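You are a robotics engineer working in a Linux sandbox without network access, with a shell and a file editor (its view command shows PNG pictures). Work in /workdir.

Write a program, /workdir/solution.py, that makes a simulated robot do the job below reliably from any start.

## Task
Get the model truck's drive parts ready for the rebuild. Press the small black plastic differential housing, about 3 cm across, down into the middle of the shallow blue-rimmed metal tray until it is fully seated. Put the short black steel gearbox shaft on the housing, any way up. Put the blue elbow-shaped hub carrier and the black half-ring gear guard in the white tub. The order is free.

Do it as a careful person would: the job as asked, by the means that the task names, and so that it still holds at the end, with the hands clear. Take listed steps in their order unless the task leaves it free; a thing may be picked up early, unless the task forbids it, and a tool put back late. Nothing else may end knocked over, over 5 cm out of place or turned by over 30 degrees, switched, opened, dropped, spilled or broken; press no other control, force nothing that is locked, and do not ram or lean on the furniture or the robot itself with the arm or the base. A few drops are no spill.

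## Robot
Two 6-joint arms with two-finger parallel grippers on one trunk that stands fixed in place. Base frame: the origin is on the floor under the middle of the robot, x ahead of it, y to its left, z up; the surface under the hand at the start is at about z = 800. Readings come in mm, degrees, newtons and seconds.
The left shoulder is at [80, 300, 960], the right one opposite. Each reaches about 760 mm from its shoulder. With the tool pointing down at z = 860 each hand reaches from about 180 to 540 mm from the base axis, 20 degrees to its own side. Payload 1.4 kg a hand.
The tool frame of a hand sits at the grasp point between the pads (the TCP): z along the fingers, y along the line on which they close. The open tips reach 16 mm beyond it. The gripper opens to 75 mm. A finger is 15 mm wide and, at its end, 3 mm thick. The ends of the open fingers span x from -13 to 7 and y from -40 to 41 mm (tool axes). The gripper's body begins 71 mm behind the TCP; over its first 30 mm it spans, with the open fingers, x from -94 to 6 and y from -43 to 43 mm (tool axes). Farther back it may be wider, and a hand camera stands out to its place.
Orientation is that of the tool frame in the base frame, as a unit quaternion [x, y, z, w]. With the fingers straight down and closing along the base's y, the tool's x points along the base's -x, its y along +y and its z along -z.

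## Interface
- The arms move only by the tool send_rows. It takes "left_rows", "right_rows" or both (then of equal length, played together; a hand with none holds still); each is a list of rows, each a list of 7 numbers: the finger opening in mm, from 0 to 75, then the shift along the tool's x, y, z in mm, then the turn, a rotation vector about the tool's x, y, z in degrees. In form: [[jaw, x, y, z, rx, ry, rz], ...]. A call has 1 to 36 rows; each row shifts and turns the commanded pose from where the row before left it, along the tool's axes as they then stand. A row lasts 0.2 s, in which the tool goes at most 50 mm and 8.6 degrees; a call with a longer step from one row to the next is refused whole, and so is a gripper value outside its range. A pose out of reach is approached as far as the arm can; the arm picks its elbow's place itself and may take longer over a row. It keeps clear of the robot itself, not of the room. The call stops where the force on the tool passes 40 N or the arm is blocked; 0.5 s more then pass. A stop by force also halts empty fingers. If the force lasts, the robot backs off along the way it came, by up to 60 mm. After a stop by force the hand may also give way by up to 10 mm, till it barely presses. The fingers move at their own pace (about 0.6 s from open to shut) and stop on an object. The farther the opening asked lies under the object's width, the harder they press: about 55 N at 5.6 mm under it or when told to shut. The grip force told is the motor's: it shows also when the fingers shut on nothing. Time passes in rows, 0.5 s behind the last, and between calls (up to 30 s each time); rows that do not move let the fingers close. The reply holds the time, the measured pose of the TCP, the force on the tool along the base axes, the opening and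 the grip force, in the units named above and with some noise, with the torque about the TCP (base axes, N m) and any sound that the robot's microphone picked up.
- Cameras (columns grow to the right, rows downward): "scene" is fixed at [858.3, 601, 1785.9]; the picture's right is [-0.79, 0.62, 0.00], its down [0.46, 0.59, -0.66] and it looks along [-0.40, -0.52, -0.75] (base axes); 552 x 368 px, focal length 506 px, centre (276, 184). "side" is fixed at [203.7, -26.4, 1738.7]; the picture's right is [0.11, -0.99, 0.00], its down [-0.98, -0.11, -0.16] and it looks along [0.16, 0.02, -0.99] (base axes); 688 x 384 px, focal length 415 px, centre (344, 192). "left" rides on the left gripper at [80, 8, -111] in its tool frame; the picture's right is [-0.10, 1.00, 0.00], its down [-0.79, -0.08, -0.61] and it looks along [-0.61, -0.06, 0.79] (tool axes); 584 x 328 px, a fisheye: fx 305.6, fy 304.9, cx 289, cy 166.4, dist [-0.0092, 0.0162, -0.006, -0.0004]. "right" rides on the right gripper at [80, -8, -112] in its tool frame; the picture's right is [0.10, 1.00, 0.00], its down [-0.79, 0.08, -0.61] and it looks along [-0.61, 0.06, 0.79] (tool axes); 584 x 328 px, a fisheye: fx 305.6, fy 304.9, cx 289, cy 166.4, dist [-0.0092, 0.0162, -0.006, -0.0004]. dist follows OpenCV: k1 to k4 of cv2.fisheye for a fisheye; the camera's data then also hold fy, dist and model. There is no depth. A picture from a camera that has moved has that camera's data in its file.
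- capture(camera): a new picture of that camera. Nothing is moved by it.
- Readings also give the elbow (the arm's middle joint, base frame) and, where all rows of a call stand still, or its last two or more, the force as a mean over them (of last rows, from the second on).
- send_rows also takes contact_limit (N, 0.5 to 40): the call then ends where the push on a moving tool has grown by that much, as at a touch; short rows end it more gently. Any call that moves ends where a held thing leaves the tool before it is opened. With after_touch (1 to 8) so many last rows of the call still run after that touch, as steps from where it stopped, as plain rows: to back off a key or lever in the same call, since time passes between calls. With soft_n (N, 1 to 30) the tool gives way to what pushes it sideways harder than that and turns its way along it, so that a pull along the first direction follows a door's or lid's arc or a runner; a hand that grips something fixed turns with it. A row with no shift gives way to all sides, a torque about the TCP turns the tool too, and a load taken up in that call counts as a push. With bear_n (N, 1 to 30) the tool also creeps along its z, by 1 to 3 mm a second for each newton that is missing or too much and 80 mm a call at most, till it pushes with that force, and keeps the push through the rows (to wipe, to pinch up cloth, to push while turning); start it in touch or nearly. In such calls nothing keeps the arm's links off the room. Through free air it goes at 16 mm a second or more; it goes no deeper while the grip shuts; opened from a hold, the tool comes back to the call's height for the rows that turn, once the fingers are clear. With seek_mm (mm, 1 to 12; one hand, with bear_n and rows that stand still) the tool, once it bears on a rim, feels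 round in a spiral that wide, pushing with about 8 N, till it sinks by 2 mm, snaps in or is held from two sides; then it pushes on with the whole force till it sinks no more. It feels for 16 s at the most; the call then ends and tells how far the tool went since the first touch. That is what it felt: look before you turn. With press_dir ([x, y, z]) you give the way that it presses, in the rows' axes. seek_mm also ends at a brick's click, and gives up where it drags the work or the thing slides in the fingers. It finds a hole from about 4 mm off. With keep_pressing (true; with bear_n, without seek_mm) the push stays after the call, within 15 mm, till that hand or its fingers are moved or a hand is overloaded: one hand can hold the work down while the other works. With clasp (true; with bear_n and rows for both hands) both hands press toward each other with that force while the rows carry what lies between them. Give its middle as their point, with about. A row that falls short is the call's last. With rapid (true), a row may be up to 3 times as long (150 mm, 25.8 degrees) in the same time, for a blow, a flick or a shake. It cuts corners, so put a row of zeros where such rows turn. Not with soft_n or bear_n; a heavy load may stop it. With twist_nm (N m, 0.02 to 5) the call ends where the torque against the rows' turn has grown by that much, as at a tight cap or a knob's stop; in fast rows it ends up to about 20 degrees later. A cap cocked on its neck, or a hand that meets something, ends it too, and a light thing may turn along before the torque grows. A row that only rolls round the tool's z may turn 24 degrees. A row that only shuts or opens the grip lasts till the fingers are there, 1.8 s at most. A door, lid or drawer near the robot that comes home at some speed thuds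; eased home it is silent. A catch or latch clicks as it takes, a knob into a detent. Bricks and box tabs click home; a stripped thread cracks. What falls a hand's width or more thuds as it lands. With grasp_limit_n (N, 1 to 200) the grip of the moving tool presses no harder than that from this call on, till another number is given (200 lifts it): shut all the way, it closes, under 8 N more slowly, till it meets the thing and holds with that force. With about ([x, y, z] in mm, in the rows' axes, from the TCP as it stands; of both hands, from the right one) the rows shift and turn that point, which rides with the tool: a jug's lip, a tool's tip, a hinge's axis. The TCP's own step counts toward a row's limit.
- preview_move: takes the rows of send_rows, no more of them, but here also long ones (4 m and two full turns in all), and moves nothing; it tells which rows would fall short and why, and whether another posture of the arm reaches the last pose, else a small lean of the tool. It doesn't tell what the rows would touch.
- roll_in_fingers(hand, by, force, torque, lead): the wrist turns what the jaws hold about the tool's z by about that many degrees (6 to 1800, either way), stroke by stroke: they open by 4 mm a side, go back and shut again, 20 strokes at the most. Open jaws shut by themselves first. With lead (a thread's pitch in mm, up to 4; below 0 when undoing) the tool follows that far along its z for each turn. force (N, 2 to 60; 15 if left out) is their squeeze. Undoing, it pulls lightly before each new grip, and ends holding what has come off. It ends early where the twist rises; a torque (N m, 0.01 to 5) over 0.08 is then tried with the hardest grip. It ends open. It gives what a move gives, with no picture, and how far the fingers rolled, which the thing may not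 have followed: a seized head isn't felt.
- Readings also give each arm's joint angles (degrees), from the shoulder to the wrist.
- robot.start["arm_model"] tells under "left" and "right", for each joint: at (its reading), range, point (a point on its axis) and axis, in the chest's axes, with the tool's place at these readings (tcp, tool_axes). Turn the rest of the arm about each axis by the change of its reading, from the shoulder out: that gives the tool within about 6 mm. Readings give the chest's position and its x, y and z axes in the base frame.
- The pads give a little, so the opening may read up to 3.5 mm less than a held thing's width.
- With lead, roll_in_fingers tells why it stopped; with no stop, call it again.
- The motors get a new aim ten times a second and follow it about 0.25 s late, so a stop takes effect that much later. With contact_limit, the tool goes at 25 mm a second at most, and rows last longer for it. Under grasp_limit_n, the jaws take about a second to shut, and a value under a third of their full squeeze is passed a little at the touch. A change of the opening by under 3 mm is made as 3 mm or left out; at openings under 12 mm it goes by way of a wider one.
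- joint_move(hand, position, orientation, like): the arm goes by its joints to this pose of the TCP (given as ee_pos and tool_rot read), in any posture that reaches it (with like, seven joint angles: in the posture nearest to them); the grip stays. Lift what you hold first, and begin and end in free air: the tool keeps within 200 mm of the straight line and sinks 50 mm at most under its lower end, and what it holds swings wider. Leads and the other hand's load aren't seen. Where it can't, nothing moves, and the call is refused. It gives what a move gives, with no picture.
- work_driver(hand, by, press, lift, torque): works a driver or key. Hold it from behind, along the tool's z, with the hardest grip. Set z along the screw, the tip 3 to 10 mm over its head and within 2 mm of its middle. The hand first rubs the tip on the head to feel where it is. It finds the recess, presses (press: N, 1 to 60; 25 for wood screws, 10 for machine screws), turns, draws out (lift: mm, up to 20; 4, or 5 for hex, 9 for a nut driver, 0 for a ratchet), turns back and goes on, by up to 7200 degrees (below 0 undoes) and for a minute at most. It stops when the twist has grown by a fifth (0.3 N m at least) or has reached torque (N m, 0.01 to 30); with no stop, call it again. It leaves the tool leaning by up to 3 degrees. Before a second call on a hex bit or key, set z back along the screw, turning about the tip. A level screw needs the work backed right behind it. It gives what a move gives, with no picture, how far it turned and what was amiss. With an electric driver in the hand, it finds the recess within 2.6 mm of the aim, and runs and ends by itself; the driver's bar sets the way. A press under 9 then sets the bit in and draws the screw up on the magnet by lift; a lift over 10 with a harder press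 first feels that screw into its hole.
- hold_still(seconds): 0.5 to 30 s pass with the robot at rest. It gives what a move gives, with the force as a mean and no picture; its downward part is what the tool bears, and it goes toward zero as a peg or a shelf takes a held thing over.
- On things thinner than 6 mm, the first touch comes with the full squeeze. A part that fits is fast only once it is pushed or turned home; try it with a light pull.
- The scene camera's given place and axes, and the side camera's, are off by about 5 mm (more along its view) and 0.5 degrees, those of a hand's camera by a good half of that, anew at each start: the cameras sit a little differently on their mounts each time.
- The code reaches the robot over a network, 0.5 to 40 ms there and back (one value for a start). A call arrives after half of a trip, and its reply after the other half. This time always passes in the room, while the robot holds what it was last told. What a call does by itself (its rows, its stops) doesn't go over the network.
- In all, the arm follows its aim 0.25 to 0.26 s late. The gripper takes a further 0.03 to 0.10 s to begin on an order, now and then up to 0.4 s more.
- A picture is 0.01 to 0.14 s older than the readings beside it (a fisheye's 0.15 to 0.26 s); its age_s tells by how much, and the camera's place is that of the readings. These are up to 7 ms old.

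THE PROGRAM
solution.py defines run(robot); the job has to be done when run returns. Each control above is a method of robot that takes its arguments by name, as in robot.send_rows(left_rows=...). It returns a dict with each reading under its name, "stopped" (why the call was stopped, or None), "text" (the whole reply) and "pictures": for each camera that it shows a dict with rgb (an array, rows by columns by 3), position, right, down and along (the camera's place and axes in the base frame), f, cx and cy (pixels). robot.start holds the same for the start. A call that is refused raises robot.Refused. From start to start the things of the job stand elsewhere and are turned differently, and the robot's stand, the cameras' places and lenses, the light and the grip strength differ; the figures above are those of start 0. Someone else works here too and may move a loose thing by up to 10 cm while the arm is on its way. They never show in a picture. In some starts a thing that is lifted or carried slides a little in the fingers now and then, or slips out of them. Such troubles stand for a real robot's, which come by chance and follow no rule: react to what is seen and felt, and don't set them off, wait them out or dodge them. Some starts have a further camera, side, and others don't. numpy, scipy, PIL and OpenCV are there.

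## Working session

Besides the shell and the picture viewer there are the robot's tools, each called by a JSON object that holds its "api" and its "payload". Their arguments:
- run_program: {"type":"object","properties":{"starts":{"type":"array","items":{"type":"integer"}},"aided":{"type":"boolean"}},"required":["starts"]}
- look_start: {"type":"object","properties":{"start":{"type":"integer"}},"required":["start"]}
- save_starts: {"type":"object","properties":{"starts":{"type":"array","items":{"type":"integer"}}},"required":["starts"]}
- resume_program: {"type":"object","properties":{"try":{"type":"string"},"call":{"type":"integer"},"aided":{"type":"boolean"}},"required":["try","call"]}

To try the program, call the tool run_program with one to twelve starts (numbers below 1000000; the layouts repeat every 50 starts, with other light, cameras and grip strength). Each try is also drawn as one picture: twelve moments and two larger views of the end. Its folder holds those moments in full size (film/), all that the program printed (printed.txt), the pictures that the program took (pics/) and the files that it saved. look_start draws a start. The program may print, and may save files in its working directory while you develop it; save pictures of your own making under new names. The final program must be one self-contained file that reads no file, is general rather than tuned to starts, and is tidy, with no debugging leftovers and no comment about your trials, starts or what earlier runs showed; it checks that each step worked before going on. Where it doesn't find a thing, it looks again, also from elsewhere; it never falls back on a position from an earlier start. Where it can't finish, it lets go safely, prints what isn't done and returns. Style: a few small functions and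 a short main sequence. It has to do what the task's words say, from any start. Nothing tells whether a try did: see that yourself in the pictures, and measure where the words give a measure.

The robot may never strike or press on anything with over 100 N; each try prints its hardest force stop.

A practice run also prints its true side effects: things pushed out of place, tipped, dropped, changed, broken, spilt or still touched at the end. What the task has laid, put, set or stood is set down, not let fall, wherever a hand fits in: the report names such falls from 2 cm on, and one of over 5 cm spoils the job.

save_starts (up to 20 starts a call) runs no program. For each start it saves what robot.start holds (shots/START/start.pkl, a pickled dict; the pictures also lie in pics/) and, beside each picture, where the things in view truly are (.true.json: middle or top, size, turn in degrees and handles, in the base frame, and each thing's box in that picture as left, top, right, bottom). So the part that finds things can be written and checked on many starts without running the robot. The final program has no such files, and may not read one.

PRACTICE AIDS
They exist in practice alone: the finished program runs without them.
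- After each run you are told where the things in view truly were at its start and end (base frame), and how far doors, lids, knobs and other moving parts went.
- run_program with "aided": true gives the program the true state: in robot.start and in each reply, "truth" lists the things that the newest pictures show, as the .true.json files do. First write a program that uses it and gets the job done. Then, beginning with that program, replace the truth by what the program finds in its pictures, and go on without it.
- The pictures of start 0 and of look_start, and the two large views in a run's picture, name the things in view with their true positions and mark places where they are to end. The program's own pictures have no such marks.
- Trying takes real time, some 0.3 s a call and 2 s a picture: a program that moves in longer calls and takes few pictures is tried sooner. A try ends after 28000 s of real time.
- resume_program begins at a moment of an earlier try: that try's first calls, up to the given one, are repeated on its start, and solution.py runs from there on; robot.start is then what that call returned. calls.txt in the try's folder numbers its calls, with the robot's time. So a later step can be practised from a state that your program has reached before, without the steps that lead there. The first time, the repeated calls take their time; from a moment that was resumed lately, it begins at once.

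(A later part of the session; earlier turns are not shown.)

{"api": "run_program", "payload": {"starts": [40,41,42,43,44,45,46,47,48,49]}}

```text
start 40: the program ran to its end; ended at 413 s after 174 calls; force stops 0; side effects: none; picture: runs/069_start40/film.png
truly, at the start (base frame, mm): differential housing middle [277.0, 112.0, 806.0], turned -21.0 degrees; blue parts tray top [485.0, 112.0, 802.0], turned 145.0 degrees; gearbox shaft middle [406.0, -15.0, 805.0], turned -73.0 degrees; blue hub carrier middle [350.0, -62.0, 808.0], turned -156.0 degrees; screw tub middle [543.0, -84.0, 834.0], turned 9.0 degrees; gear guard middle [485.0, 194.0, 810.0], turned 69.0 degrees; wire offcut middle [530.0, 315.0, 804.0], turned -90.0 degrees; swollen battery pack middle [525.0, -250.0, 815.0], turned -85.0 degrees; 8 mm socket screw middle [515.0, 374.0, 804.0], turned -90.0 degrees; wire offcut middle [570.0, 296.0, 804.0], turned -90.0 degrees; front right wheel hub middle [517.0, 459.0, 854.0], turned to 0.0 degrees (shut 0.0, open 360.0); outer pack socket middle [576.0, 358.0, 806.0], turned -16.0 degrees; blue parts tray middle [485.0, 108.0, 806.0], turned 165.0 degrees; black battery lead middle [593.0, 436.0, 852.0]; red battery lead middle [599.0, 434.0, 853.0]; balance plug middle [558.0, 488.0, 847.0], turned -90.0 degrees
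truly, at the end (base frame, mm): differential housing middle [487.0, 114.0, 808.0], turned -80.0 degrees; blue parts tray top [486.0, 114.0, 802.0], turned 145.0 degrees; gearbox shaft middle [483.0, 111.0, 820.0], turned 121.0 degrees; blue hub carrier middle [550.0, -78.0, 828.0], turned 123.0 degrees; screw tub middle [540.0, -87.0, 834.0], turned 9.0 degrees; gear guard middle [549.0, -72.0, 813.0], turned 59.0 degrees; front right wheel hub middle [517.0, 459.0, 854.0], turned to 0.0 degrees (shut 0.0, open 360.0); 8 mm socket screw middle [515.0, 374.0, 804.0], turned -90.0 degrees; wire offcut middle [530.0, 315.0, 804.0], turned -90.0 degrees; balance plug middle [558.0, 488.0, 847.0], turned -90.0 degrees; swollen battery pack middle [525.0, -250.0, 815.0], turned -85.0 degrees; black battery lead middle [593.0, 436.0, 852.0]; outer pack socket middle [576.0, 358.0, 806.0], turned -16.0 degrees; red battery lead middle [599.0, 434.0, 853.0]; wire offcut middle [570.0, 296.0, 804.0], turned -90.0 degrees; black power lead middle [594.0, 534.0, 873.0]
truly, parts that move: front right wheel hub turns from 0 (shut) to 360 (open) degrees: 0 at the start, 0 to 0 on the way, 0 at the end; steering wheel turns from -35 (shut) to 35 (open) degrees: -0 at the start, -0 to -0 on the way, -0 at the end; transmitter power switch slides from 0 (shut) to 8 (open) mm: 0 at the start, 0 to 0 on the way, 0 at the end; throttle trigger slides from 0 (shut) to 12 (open) mm: -0 at the start, -0 to -0 on the way, -0 at the end
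The carrier is in its place.
The guard is in its place.
The housing is in its place.
The shaft is in its place.

start 41: the program ran to its end; ended at 701 s after 269 calls; force stops 0; side effects: none; picture: runs/069_start41/film.png
truly, at the start (base frame, mm): differential housing middle [398.0, 88.0, 806.0], turned 111.0 degrees; blue parts tray top [511.0, 52.0, 802.0], turned -127.0 degrees; gearbox shaft middle [282.0, -27.0, 805.0], turned -26.0 degrees; blue hub carrier middle [248.0, 107.0, 808.0], turned 145.0 degrees; screw tub middle [516.0, -91.0, 834.0], turned 102.0 degrees; gear guard middle [579.0, 151.0, 810.0], turned -69.0 degrees; swollen battery pack middle [525.0, -250.0, 815.0], turned -85.0 degrees; wire offcut middle [530.0, 315.0, 804.0], turned -90.0 degrees; 8 mm socket screw middle [515.0, 374.0, 804.0], turned -90.0 degrees; wire offcut middle [570.0, 296.0, 804.0], turned -90.0 degrees; front right wheel hub middle [517.0, 459.0, 854.0], turned to 0.0 degrees (shut 0.0, open 360.0); outer pack socket middle [576.0, 358.0, 806.0], turned -16.0 degrees; black battery lead middle [593.0, 436.0, 852.0]; red battery lead middle [599.0, 434.0, 853.0]; balance plug middle [558.0, 488.0, 847.0], turned -90.0 degrees; open tin of tip tinner middle [645.0, -265.0, 805.0], turned -90.0 degrees
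truly, at the end (base frame, mm): differential housing middle [514.0, 52.0, 808.0], turned -170.0 degrees; blue parts tray top [512.0, 52.0, 802.0], turned -127.0 degrees; gearbox shaft middle [511.0, 54.0, 819.0], turned 28.0 degrees; blue hub carrier middle [500.0, -99.0, 812.0], turned 154.0 degrees; screw tub middle [516.0, -91.0, 834.0], turned 102.0 degrees; gear guard middle [540.0, -90.0, 821.0], turned -22.0 degrees; front right wheel hub middle [517.0, 459.0, 854.0], turned to 0.0 degrees (shut 0.0, open 360.0); wire offcut middle [530.0, 315.0, 804.0], turned -90.0 degrees; swollen battery pack middle [525.0, -250.0, 815.0], turned -85.0 degrees; black battery lead middle [593.0, 436.0, 852.0]; outer pack socket middle [576.0, 358.0, 806.0], turned -16.0 degrees; red battery lead middle [599.0, 434.0, 853.0]; wire offcut middle [570.0, 296.0, 804.0], turned -90.0 degrees; black power lead middle [594.0, 534.0, 873.0]; red power lead middle [599.0, 527.0, 877.0]; red power lead middle [607.0, 556.0, 884.0]
truly, parts that move: front right wheel hub turns from 0 (shut) to 360 (open) degrees: 0 at the start, 0 to 0 on the way, 0 at the end; steering wheel turns from -35 (shut) to 35 (open) degrees: -0 at the start, -0 to -0 on the way, -0 at the end; transmitter power switch slides from 0 (shut) to 8 (open) mm: 0 at the start, 0 to 0 on the way, 0 at the end; throttle trigger slides from 0 (shut) to 12 (open) mm: -0 at the start, -0 to -0 on the way, -0 at the end
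left arm: the guard has slipped out
the shaft is not where it was
The carrier is in its place.
The guard is in its place.
The housing is in its place.
The shaft is in its place.

start 42: the program ran to its end; ended at 417 s after 177 calls; force stops 0; side effects: none; picture: runs/069_start42/film.png
truly, at the start (base frame, mm): differential housing middle [378.0, 7.0, 806.0], turned 134.0 degrees; blue parts tray top [550.0, -43.0, 802.0], turned -104.0 degrees; gearbox shaft middle [437.0, -138.0, 805.0], turned -172.0 degrees; blue hub carrier middle [332.0, -90.0, 808.0], turned 17.0 degrees; screw tub middle [549.0, -184.0, 834.0], turned 4.0 degrees; gear guard middle [513.0, 109.0, 810.0], turned 174.0 degrees; front right wheel hub middle [567.0, 359.0, 854.0], turned to 0.0 degrees (shut 0.0, open 360.0); swollen battery pack middle [575.0, -350.0, 815.0], turned -85.0 degrees; wire offcut middle [580.0, 215.0, 804.0], turned -90.0 degrees; outer pack socket middle [626.0, 258.0, 806.0], turned -16.0 degrees; wire offcut middle [562.0, 461.0, 804.0], turned -90.0 degrees; black battery lead middle [643.0, 336.0, 852.0]; red battery lead middle [649.0, 334.0, 853.0]; wire offcut middle [620.0, 196.0, 804.0], turned -90.0 degrees; black power lead middle [644.0, 434.0, 873.0]; red power lead middle [649.0, 427.0, 877.0]
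truly, at the end (base frame, mm): differential housing middle [549.0, -44.0, 808.0], turned 34.0 degrees; blue parts tray top [549.0, -43.0, 802.0], turned -104.0 degrees; gearbox shaft middle [551.0, -44.0, 820.0], turned -126.0 degrees; blue hub carrier middle [537.0, -201.0, 813.0], turned -57.0 degrees; screw tub middle [549.0, -184.0, 834.0], turned 4.0 degrees; gear guard middle [569.0, -184.0, 813.0], turned 83.0 degrees; front right wheel hub middle [567.0, 359.0, 854.0], turned to 0.0 degrees (shut 0.0, open 360.0); swollen battery pack middle [575.0, -350.0, 815.0], turned -85.0 degrees; black power lead middle [644.0, 434.0, 873.0]; red power lead middle [649.0, 427.0, 877.0]; black battery lead middle [643.0, 336.0, 852.0]; outer battery door middle [616.0, 507.0, 818.0], turned to 90.0 degrees (shut 0.0, open 90.0); wire offcut middle [580.0, 215.0, 804.0], turned -90.0 degrees; red battery lead middle [649.0, 334.0, 853.0]; black power lead middle [653.0, 466.0, 876.0]; blue motor lead middle [646.0, 497.0, 877.0]
truly, parts that move: front right wheel hub turns from 0 (shut) to 360 (open) degrees: 0 at the start, 0 to 0 on the way, 0 at the end; steering wheel turns from -35 (shut) to 35 (open) degrees: -0 at the start, -0 to -0 on the way, -0 at the end; transmitter power switch slides from 0 (shut) to 8 (open) mm: 0 at the start, 0 to 0 on the way, 0 at the end; outer battery door turns from 0 (shut) to 90 (open) degrees: 90 at the start, 90 to 90 on the way, 90 at the end; throttle trigger slides from 0 (shut) to 12 (open) mm: -0 at the start, -0 to -0 on the way, -0 at the end
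The carrier is in its place.
The guard is in its place.
The housing is in its place.
The shaft is in its place.

start 43: the program ran to its end; ended at 434 s after 190 calls; force stops 0; side effects: none; picture: runs/069_start43/film.png
truly, at the start (base frame, mm): differential housing middle [441.0, 116.0, 806.0], turned -105.0 degrees; blue parts tray top [647.0, -62.0, 802.0], turned -130.0 degrees; gearbox shaft middle [388.0, -115.0, 805.0], turned 77.0 degrees; blue hub carrier middle [398.0, -18.0, 808.0], turned -100.0 degrees; screw tub middle [567.0, -194.0, 834.0], turned 107.0 degrees; gear guard middle [614.0, 128.0, 810.0], turned 159.0 degrees; front right wheel hub middle [617.0, 359.0, 854.0], turned to 0.0 degrees (shut 0.0, open 360.0); swollen battery pack middle [625.0, -350.0, 815.0], turned -85.0 degrees; wire offcut middle [630.0, 215.0, 804.0], turned -90.0 degrees; outer pack socket middle [676.0, 258.0, 806.0], turned -16.0 degrees; black battery lead middle [693.0, 336.0, 852.0]; wire offcut middle [670.0, 196.0, 804.0], turned -90.0 degrees; red battery lead middle [699.0, 334.0, 853.0]; 12 mm socket screw middle [612.0, 517.0, 804.0], turned -90.0 degrees; black power lead middle [694.0, 434.0, 873.0]; red power lead middle [699.0, 427.0, 877.0]
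truly, at the end (base frame, mm): differential housing middle [648.0, -61.0, 808.0], turned -125.0 degrees; blue parts tray top [648.0, -61.0, 802.0], turned -129.0 degrees; gearbox shaft middle [643.0, -61.0, 819.0], turned 71.0 degrees; blue hub carrier middle [575.0, -209.0, 817.0], turned -120.0 degrees; screw tub middle [567.0, -194.0, 834.0], turned 107.0 degrees; gear guard middle [559.0, -176.0, 813.0], turned 98.0 degrees; front right wheel hub middle [617.0, 359.0, 854.0], turned to 0.0 degrees (shut 0.0, open 360.0); swollen battery pack middle [625.0, -350.0, 815.0], turned -85.0 degrees; 8 mm socket screw middle [615.0, 274.0, 804.0], turned -90.0 degrees; wire offcut middle [630.0, 215.0, 804.0], turned -90.0 degrees; black power lead middle [694.0, 434.0, 873.0]; front outer door latch middle [692.0, 447.0, 869.0], turned to 0.0 degrees (shut 0.0, open 90.0); outer battery door middle [666.0, 507.0, 818.0], turned to 90.0 degrees (shut 0.0, open 90.0); red power lead middle [699.0, 427.0, 877.0]; black battery lead middle [693.0, 336.0, 852.0]; parts list middle [609.0, 620.0, 803.0], its own corners [[577.0, 651.0, 802.0], [574.0, 593.0, 802.0], [641.0, 589.0, 802.0], [644.0, 647.0, 802.0]], 100% lying open
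truly, parts that move: front right wheel hub turns from 0 (shut) to 360 (open) degrees: 0 at the start, 0 to 0 on the way, 0 at the end; front outer door latch turns from 0 (shut) to 90 (open) degrees: 0 at the start, 0 to 0 on the way, 0 at the end; steering wheel turns from -35 (shut) to 35 (open) degrees: -0 at the start, -0 to -0 on the way, -0 at the end; outer battery door turns from 0 (shut) to 90 (open) degrees: 90 at the start, 90 to 90 on the way, 90 at the end; transmitter power switch slides from 0 (shut) to 8 (open) mm: 0 at the start, 0 to 0 on the way, 0 at the end; throttle trigger slides from 0 (shut) to 12 (open) mm: -0 at the start, -0 to -0 on the way, -0 at the end
The carrier is in its place.
The guard is in its place.
The housing is in its place.
The shaft is in its place.

start 44: the program ran to its end; ended at 482 s after 216 calls; force stops 0; side effects: none; picture: runs/069_start44/film.png
truly, at the start (base frame, mm): differential housing middle [408.0, 221.0, 806.0], turned -174.0 degrees; blue parts tray top [556.0, 17.0, 802.0], turned 179.0 degrees; gearbox shaft middle [372.0, -182.0, 805.0], turned -81.0 degrees; blue hub carrier middle [419.0, 7.0, 808.0], turned 175.0 degrees; screw tub middle [595.0, -97.0, 834.0], turned -177.0 degrees; gear guard middle [600.0, 122.0, 810.0], turned -153.0 degrees; swollen battery pack middle [575.0, -300.0, 815.0], turned -85.0 degrees; front right wheel hub middle [567.0, 409.0, 854.0], turned to 0.0 degrees (shut 0.0, open 360.0); wire offcut middle [580.0, 265.0, 804.0], turned -90.0 degrees; outer pack socket middle [626.0, 308.0, 806.0], turned -16.0 degrees; wire offcut middle [620.0, 246.0, 804.0], turned -90.0 degrees; black battery lead middle [643.0, 386.0, 852.0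]; red battery lead middle [649.0, 384.0, 853.0]; wire offcut middle [562.0, 511.0, 804.0], turned -90.0 degrees; slanted shim middle [675.0, 360.0, 804.0], turned -108.0 degrees; wide wedge shim middle [681.0, 343.0, 804.0], turned -90.0 degrees
truly, at the end (base frame, mm): differential housing middle [554.0, 15.0, 808.0], turned 158.0 degrees; blue parts tray top [553.0, 16.0, 802.0], turned 180.0 degrees; gearbox shaft middle [551.0, 17.0, 820.0], turned -2.0 degrees; blue hub carrier middle [614.0, -95.0, 817.0], turned 177.0 degrees; screw tub middle [595.0, -97.0, 834.0], turned -177.0 degrees; gear guard middle [581.0, -89.0, 813.0], turned 110.0 degrees; front right wheel hub middle [567.0, 409.0, 854.0], turned to 0.0 degrees (shut 0.0, open 360.0); swollen battery pack middle [575.0, -300.0, 815.0], turned -85.0 degrees; wire offcut middle [580.0, 265.0, 804.0], turned -90.0 degrees; black battery lead middle [643.0, 386.0, 852.0]; red battery lead middle [649.0, 384.0, 853.0]; black power lead middle [644.0, 484.0, 873.0]; red power lead middle [649.0, 477.0, 877.0]; outer pack socket middle [626.0, 308.0, 806.0], turned -16.0 degrees; outer battery door middle [616.0, 557.0, 818.0], turned to 90.0 degrees (shut 0.0, open 90.0); red power lead middle [657.0, 506.0, 884.0]
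truly, parts that move: front right wheel hub turns from 0 (shut) to 360 (open) degrees: 0 at the start, 0 to 0 on the way, 0 at the end; steering wheel turns from -35 (shut) to 35 (open) degrees: -0 at the start, -0 to -0 on the way, -0 at the end; transmitter power switch slides from 0 (shut) to 8 (open) mm: 0 at the start, 0 to 0 on the way, 0 at the end; outer battery door turns from 0 (shut) to 90 (open) degrees: 90 at the start, 90 to 90 on the way, 90 at the end; throttle trigger slides from 0 (shut) to 12 (open) mm: -0 at the start, -0 to -0 on the way, -0 at the end
the guard is not where it was
The carrier is in its place.
The guard is in its place.
The housing is in its place.
The shaft is in its place.

start 45: the program ran to its end; ended at 412 s after 172 calls; force stops 0; side effects: none; picture: runs/069_start45/film.png
truly, at the start (base frame, mm): differential housing middle [333.0, 97.0, 806.0], turned 152.0 degrees; blue parts tray top [477.0, -1.0, 802.0], turned -110.0 degrees; gearbox shaft middle [304.0, -168.0, 805.0], turned 154.0 degrees; blue hub carrier middle [301.0, -87.0, 808.0], turned -96.0 degrees; screw tub middle [478.0, -115.0, 834.0], turned -1.0 degrees; gear guard middle [478.0, 84.0, 810.0], turned 67.0 degrees; swollen battery pack middle [525.0, -300.0, 815.0], turned -85.0 degrees; 8 mm socket screw middle [515.0, 324.0, 804.0], turned -90.0 degrees; wire offcut middle [530.0, 265.0, 804.0], turned -90.0 degrees; outer pack socket middle [576.0, 308.0, 806.0], turned -16.0 degrees; wire offcut middle [570.0, 246.0, 804.0], turned -90.0 degrees; black battery lead middle [593.0, 386.0, 852.0]; red battery lead middle [599.0, 384.0, 853.0]; slanted shim middle [625.0, 360.0, 804.0], turned -108.0 degrees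; wide wedge shim middle [631.0, 343.0, 804.0], turned -90.0 degrees; wire offcut middle [512.0, 511.0, 804.0], turned -90.0 degrees
truly, at the end (base frame, mm): differential housing middle [477.0, -2.0, 808.0], turned -153.0 degrees; blue parts tray top [477.0, -1.0, 802.0], turned -110.0 degrees; gearbox shaft middle [472.0, 0.0, 819.0], turned 45.0 degrees; blue hub carrier middle [464.0, -96.0, 812.0], turned 121.0 degrees; screw tub middle [478.0, -115.0, 834.0], turned -1.0 degrees; gear guard middle [493.0, -127.0, 813.0], turned 38.0 degrees; swollen battery pack middle [525.0, -300.0, 815.0], turned -85.0 degrees; wire offcut middle [530.0, 265.0, 804.0], turned -90.0 degrees; black battery lead middle [593.0, 386.0, 852.0]; red battery lead middle [599.0, 384.0, 853.0]; outer pack socket middle [576.0, 308.0, 806.0], turned -16.0 degrees; wire offcut middle [570.0, 246.0, 804.0], turned -90.0 degrees; open tin of tip tinner middle [645.0, -315.0, 805.0], turned -90.0 degrees; 16 mm socket screw middle [647.0, 261.0, 804.0], turned -90.0 degrees; hex key middle [635.0, -160.0, 802.0], turned -80.0 degrees; model truck chassis middle [670.0, 567.0, 869.0], turned -90.0 degrees
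truly, parts that move: front right wheel hub turns from 0 (shut) to 360 (open) degrees: 0 at the start, 0 to 0 on the way, 0 at the end; steering wheel turns from -35 (shut) to 35 (open) degrees: -0 at the start, -0 to -0 on the way, -0 at the end; transmitter power switch slides from 0 (shut) to 8 (open) mm: 0 at the start, 0 to 0 on the way, 0 at the end; outer battery door turns from 0 (shut) to 90 (open) degrees: 90 at the start, 90 to 90 on the way, 90 at the end; throttle trigger slides from 0 (shut) to 12 (open) mm: -0 at the start, -0 to -0 on the way, -0 at the end
The carrier is in its place.
The guard is in its place.
The housing is in its place.
The shaft is in its place.

start 46: the program ran to its end; ended at 473 s after 205 calls; force stops 0; side effects: none; picture: runs/069_start46/film.png
truly, at the start (base frame, mm): differential housing middle [442.0, -8.0, 806.0], turned -61.0 degrees; blue parts tray top [559.0, 15.0, 802.0], turned -124.0 degrees; gearbox shaft middle [322.0, -24.0, 805.0], turned 86.0 degrees; blue hub carrier middle [380.0, -141.0, 808.0], turned -172.0 degrees; screw tub middle [570.0, -172.0, 834.0], turned 99.0 degrees; gear guard middle [555.0, 115.0, 810.0], turned 46.0 degrees; front right wheel hub middle [567.0, 359.0, 854.0], turned to 0.0 degrees (shut 0.0, open 360.0); swollen battery pack middle [575.0, -350.0, 815.0], turned -85.0 degrees; outer pack socket middle [626.0, 258.0, 806.0], turned -16.0 degrees; black battery lead middle [643.0, 336.0, 852.0]; red battery lead middle [649.0, 334.0, 853.0]; black power lead middle [644.0, 434.0, 873.0]; red power lead middle [649.0, 427.0, 877.0]; 12 mm socket screw middle [562.0, 517.0, 804.0], turned -90.0 degrees; slanted shim middle [675.0, 310.0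, 804.0], turned -108.0 degrees; wide wedge shim middle [681.0, 293.0, 804.0], turned -90.0 degrees
truly, at the end (base frame, mm): differential housing middle [563.0, 13.0, 808.0], turned 16.0 degrees; blue parts tray top [561.0, 15.0, 802.0], turned -124.0 degrees; gearbox shaft middle [566.0, 12.0, 819.0], turned -152.0 degrees; blue hub carrier middle [569.0, -151.0, 812.0], turned -99.0 degrees; screw tub middle [570.0, -172.0, 834.0], turned 99.0 degrees; gear guard middle [590.0, -183.0, 813.0], turned -52.0 degrees; swollen battery pack middle [575.0, -350.0, 815.0], turned -85.0 degrees; 8 mm socket screw middle [565.0, 274.0, 804.0], turned -90.0 degrees; black power lead middle [644.0, 434.0, 873.0]; red power lead middle [649.0, 427.0, 877.0]; black battery lead middle [643.0, 336.0, 852.0]; outer battery door middle [616.0, 507.0, 818.0], turned to 90.0 degrees (shut 0.0, open 90.0); wire offcut middle [580.0, 215.0, 804.0], turned -90.0 degrees; red battery lead middle [649.0, 334.0, 853.0]; black power lead middle [653.0, 466.0, 876.0]; red power lead middle [657.0, 456.0, 884.0]
truly, parts that move: front right wheel hub turns from 0 (shut) to 360 (open) degrees: 0 at the start, 0 to 0 on the way, 0 at the end; steering wheel turns from -35 (shut) to 35 (open) degrees: -0 at the start, -0 to -0 on the way, -0 at the end; transmitter power switch slides from 0 (shut) to 8 (open) mm: 0 at the start, 0 to 0 on the way, 0 at the end; outer battery door turns from 0 (shut) to 90 (open) degrees: 90 at the start, 90 to 90 on the way, 90 at the end; front outer door latch turns from 0 (shut) to 90 (open) degrees: 0 at the start, 0 to 0 on the way, 0 at the end; throttle trigger slides from 0 (shut) to 12 (open) mm: -0 at the start, -0 to -0 on the way, -0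 at the end
The carrier is in its place.
The guard is in its place.
The housing is in its place.
The shaft is in its place.

start 47: the program ran to its end; ended at 607 s after 256 calls; force stops 0; side effects: none; picture: runs/069_start47/film.png
truly, at the start (base frame, mm): differential housing middle [440.0, 128.0, 806.0], turned 138.0 degrees; blue parts tray top [535.0, -11.0, 802.0], turned -26.0 degrees; gearbox shaft middle [464.0, -3.0, 805.0], turned 159.0 degrees; blue hub carrier middle [311.0, -110.0, 808.0], turned 130.0 degrees; screw tub middle [561.0, -134.0, 834.0], turned 109.0 degrees; gear guard middle [543.0, 84.0, 810.0], turned -35.0 degrees; swollen battery pack middle [575.0, -300.0, 815.0], turned -85.0 degrees; wire offcut middle [580.0, 265.0, 804.0], turned -90.0 degrees; front right wheel hub middle [567.0, 409.0, 854.0], turned to 0.0 degrees (shut 0.0, open 360.0); wire offcut middle [620.0, 246.0, 804.0], turned -90.0 degrees; outer pack socket middle [626.0, 308.0, 806.0], turned -16.0 degrees; black battery lead middle [643.0, 386.0, 852.0]; red battery lead middle [649.0, 384.0, 853.0]; wire offcut middle [562.0, 511.0, 804.0], turned -90.0 degrees; slanted shim middle [675.0, 360.0, 804.0], turned -108.0 degrees; wide wedge shim middle [681.0, 343.0, 804.0], turned -90.0 degrees
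truly, at the end (base frame, mm): differential housing middle [537.0, -9.0, 808.0], turned 100.0 degrees; blue parts tray top [537.0, -11.0, 802.0], turned -26.0 degrees; gearbox shaft middle [537.0, -6.0, 820.0], turned -61.0 degrees; blue hub carrier middle [552.0, -134.0, 818.0], turned 82.0 degrees; screw tub middle [561.0, -134.0, 834.0], turned 109.0 degrees; gear guard middle [570.0, -119.0, 813.0], turned -83.0 degrees; front right wheel hub middle [567.0, 409.0, 854.0], turned to 0.0 degrees (shut 0.0, open 360.0); swollen battery pack middle [575.0, -300.0, 815.0], turned -85.0 degrees; wire offcut middle [580.0, 265.0, 804.0], turned -90.0 degrees; black battery lead middle [643.0, 386.0, 852.0]; red battery lead middle [649.0, 384.0, 853.0]; outer pack socket middle [626.0, 308.0, 806.0], turned -16.0 degrees; wire offcut middle [620.0, 246.0, 804.0], turned -90.0 degrees; outer battery door middle [616.0, 557.0, 818.0], turned to 90.0 degrees (shut 0.0, open 90.0); slanted shim middle [675.0, 360.0, 804.0], turned -108.0 degrees; wide wedge shim middle [681.0, 343.0, 804.0], turned -90.0 degrees
truly, parts that move: front right wheel hub turns from 0 (shut) to 360 (open) degrees: 0 at the start, 0 to 0 on the way, 0 at the end; steering wheel turns from -35 (shut) to 35 (open) degrees: -0 at the start, -0 to -0 on the way, -0 at the end; transmitter power switch slides from 0 (shut) to 8 (open) mm: 0 at the start, 0 to 0 on the way, 0 at the end; outer battery door turns from 0 (shut) to 90 (open) degrees: 90 at the start, 90 to 90 on the way, 90 at the end; throttle trigger slides from 0 (shut) to 12 (open) mm: -0 at the start, -0 to -0 on the way, -0 at the end; charger start key slides from 0 (shut) to 2 (open) mm: -0 at the start, -0 to -0 on the way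, -0 at the end
the guard is not where it was
right arm: the guard has slipped out
The carrier is in its place.
The guard is in its place.
The housing is in its place.
The shaft is in its place.

start 48: the program ran to its end; ended at 479 s after 210 calls; force stops 0; side effects: none; picture: runs/069_start48/film.png
truly, at the start (base frame, mm): differential housing middle [453.0, 153.0, 806.0], turned 68.0 degrees; blue parts tray top [558.0, 63.0, 802.0], turned -89.0 degrees; gearbox shaft middle [302.0, -15.0, 805.0], turned -146.0 degrees; blue hub carrier middle [326.0, 79.0, 808.0], turned 87.0 degrees; screw tub middle [588.0, -87.0, 834.0], turned 3.0 degrees; gear guard middle [611.0, 168.0, 810.0], turned 61.0 degrees; swollen battery pack middle [575.0, -250.0, 815.0], turned -85.0 degrees; 8 mm socket screw middle [565.0, 374.0, 804.0], turned -90.0 degrees; wire offcut middle [580.0, 315.0, 804.0], turned -90.0 degrees; front right wheel hub middle [567.0, 459.0, 854.0], turned to 0.0 degrees (shut 0.0, open 360.0); wire offcut middle [620.0, 296.0, 804.0], turned -90.0 degrees; outer pack socket middle [626.0, 358.0, 806.0], turned -16.0 degrees; black battery lead middle [643.0, 436.0, 852.0]; balance plug middle [608.0, 488.0, 847.0], turned -90.0 degrees; red battery lead middle [649.0, 434.0, 853.0]; blue parts tray middle [561.0, 65.0, 806.0], turned -69.0 degrees
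truly, at the end (base frame, mm): differential housing middle [557.0, 63.0, 808.0], turned 49.0 degrees; blue parts tray top [558.0, 62.0, 802.0], turned -90.0 degrees; gearbox shaft middle [559.0, 64.0, 820.0], turned -109.0 degrees; blue hub carrier middle [571.0, -97.0, 817.0], turned 26.0 degrees; screw tub middle [584.0, -90.0, 834.0], turned 2.0 degrees; gear guard middle [600.0, -103.0, 813.0], turned -80.0 degrees; front right wheel hub middle [567.0, 459.0, 854.0], turned to 0.0 degrees (shut 0.0, open 360.0); wire offcut middle [580.0, 315.0, 804.0], turned -90.0 degrees; swollen battery pack middle [575.0, -250.0, 815.0], turned -85.0 degrees; balance plug middle [608.0, 488.0, 847.0], turned -90.0 degrees; outer pack socket middle [626.0, 358.0, 806.0], turned -16.0 degrees; black battery lead middle [643.0, 436.0, 852.0]; wire offcut middle [620.0, 296.0, 804.0], turned -90.0 degrees; red battery lead middle [649.0, 434.0, 853.0]; black power lead middle [644.0, 534.0, 873.0]; red power lead middle [649.0, 527.0, 877.0]
truly, parts that move: front right wheel hub turns from 0 (shut) to 360 (open) degrees: 0 at the start, 0 to 0 on the way, 0 at the end; steering wheel turns from -35 (shut) to 35 (open) degrees: -0 at the start, -0 to -0 on the way, -0 at the end; transmitter power switch slides from 0 (shut) to 8 (open) mm: 0 at the start, 0 to 0 on the way, 0 at the end; throttle trigger slides from 0 (shut) to 12 (open) mm: -0 at the start, -0 to -0 on the way, -0 at the end
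The carrier is in its place.
The guard is in its place.
The housing is in its place.
The shaft is in its place.

start 49: the program ran to its end; ended at 696 s after 267 calls; force stops 0; side effects: none; picture: runs/069_start49/film.png
truly, at the start (base frame, mm): differential housing middle [354.0, 159.0, 806.0], turned -4.0 degrees; blue parts tray top [515.0, 1.0, 802.0], turned 163.0 degrees; gearbox shaft middle [319.0, -67.0, 805.0], turned 46.0 degrees; blue hub carrier middle [337.0, 80.0, 808.0], turned 16.0 degrees; screw tub middle [536.0, -134.0, 834.0], turned -119.0 degrees; gear guard middle [571.0, 90.0, 810.0], turned -112.0 degrees; swollen battery pack middle [575.0, -300.0, 815.0], turned -85.0 degrees; wire offcut middle [580.0, 265.0, 804.0], turned -90.0 degrees; outer pack socket middle [626.0, 308.0, 806.0], turned -16.0 degrees; wire offcut middle [620.0, 246.0, 804.0], turned -90.0 degrees; black battery lead middle [643.0, 386.0, 852.0]; red battery lead middle [649.0, 384.0, 853.0]; slanted shim middle [675.0, 360.0, 804.0], turned -108.0 degrees; wide wedge shim middle [681.0, 343.0, 804.0], turned -90.0 degrees; black power lead middle [644.0, 484.0, 873.0]; red power lead middle [649.0, 477.0, 877.0]
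truly, at the end (base frame, mm): differential housing middle [514.0, 3.0, 808.0], turned 23.0 degrees; blue parts tray top [515.0, 1.0, 802.0], turned 163.0 degrees; gearbox shaft middle [515.0, 3.0, 820.0], turned -142.0 degrees; blue hub carrier middle [555.0, -152.0, 812.0], turned -114.0 degrees; screw tub middle [537.0, -134.0, 834.0], turned -119.0 degrees; gear guard middle [540.0, -135.0, 822.0], turned -141.0 degrees; swollen battery pack middle [575.0, -300.0, 815.0], turned -85.0 degrees; wire offcut middle [580.0, 265.0, 804.0], turned -90.0 degrees; black battery lead middle [643.0, 386.0, 852.0]; red battery lead middle [649.0, 384.0, 853.0]; black power lead middle [644.0, 484.0, 873.0]; outer pack socket middle [626.0, 308.0, 806.0], turned -16.0 degrees; red power lead middle [649.0, 477.0, 877.0]; wire offcut middle [620.0, 246.0, 804.0], turned -90.0 degrees; outer battery door middle [616.0, 557.0, 818.0], turned to 90.0 degrees (shut 0.0, open 90.0); red power lead middle [657.0, 506.0, 884.0]
truly, parts that move: front right wheel hub turns from 0 (shut) to 360 (open) degrees: 0 at the start, 0 to 0 on the way, 0 at the end; steering wheel turns from -35 (shut) to 35 (open) degrees: -0 at the start, -0 to -0 on the way, -0 at the end; transmitter power switch slides from 0 (shut) to 8 (open) mm: 0 at the start, 0 to 0 on the way, 0 at the end; outer battery door turns from 0 (shut) to 90 (open) degrees: 90 at the start, 90 to 90 on the way, 90 at the end; throttle trigger slides from 0 (shut) to 12 (open) mm: -0 at the start, -0 to -0 on the way, -0 at the end
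right arm: the guard has slipped out
right arm: the guard has slipped out
right arm: the guard has shifted in the fingers
The carrier is in its place.
The guard is in its place.
The housing is in its place.
The shaft is in its place.
```

```bash
cd /workdir && md5sum solution.py v/solution_069.py && ls runs | grep 069 && ls runs/069_start49 && cat runs/069_start49/printed.txt
```

```text
3e4cc5a5536c98f8215d74ed9165b30a  solution.py
3e4cc5a5536c98f8215d74ed9165b30a  v/solution_069.py
069_start40
069_start41
069_start42
069_start43
069_start44
069_start45
069_start46
069_start47
069_start48
069_start49
calls.txt
film
film.png
pics
printed.txt
solution.py
right arm: the guard has slipped out
right arm: the guard has slipped out
right arm: the guard has shifted in the fingers
The carrier is in its place.
The guard is in its place.
The housing is in its place.
The shaft is in its place.
```

View /workdir/runs/069_start49/film.png

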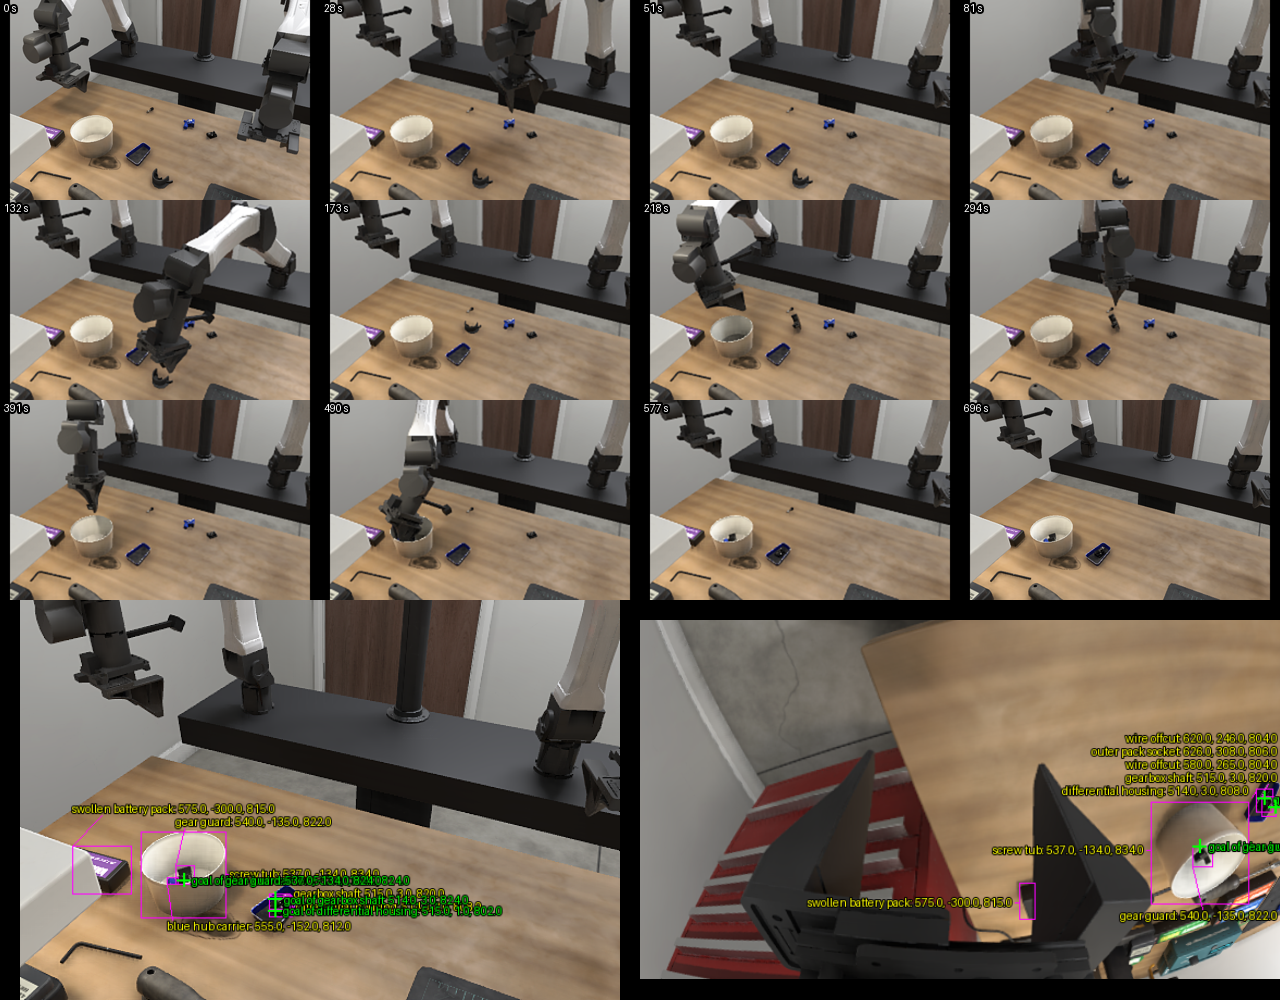

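View /workdir/runs/069_start40/film.png

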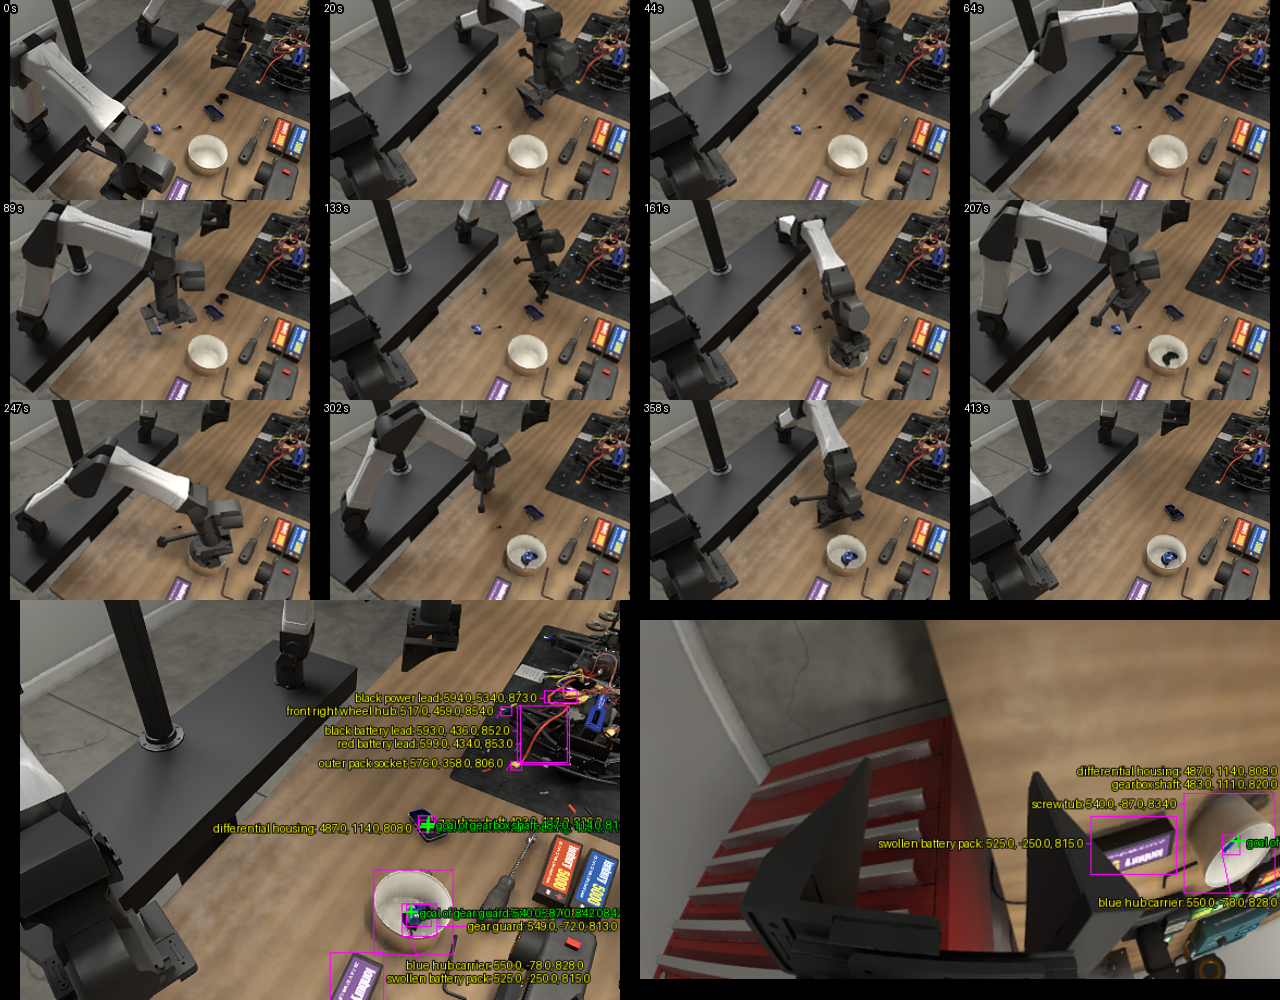

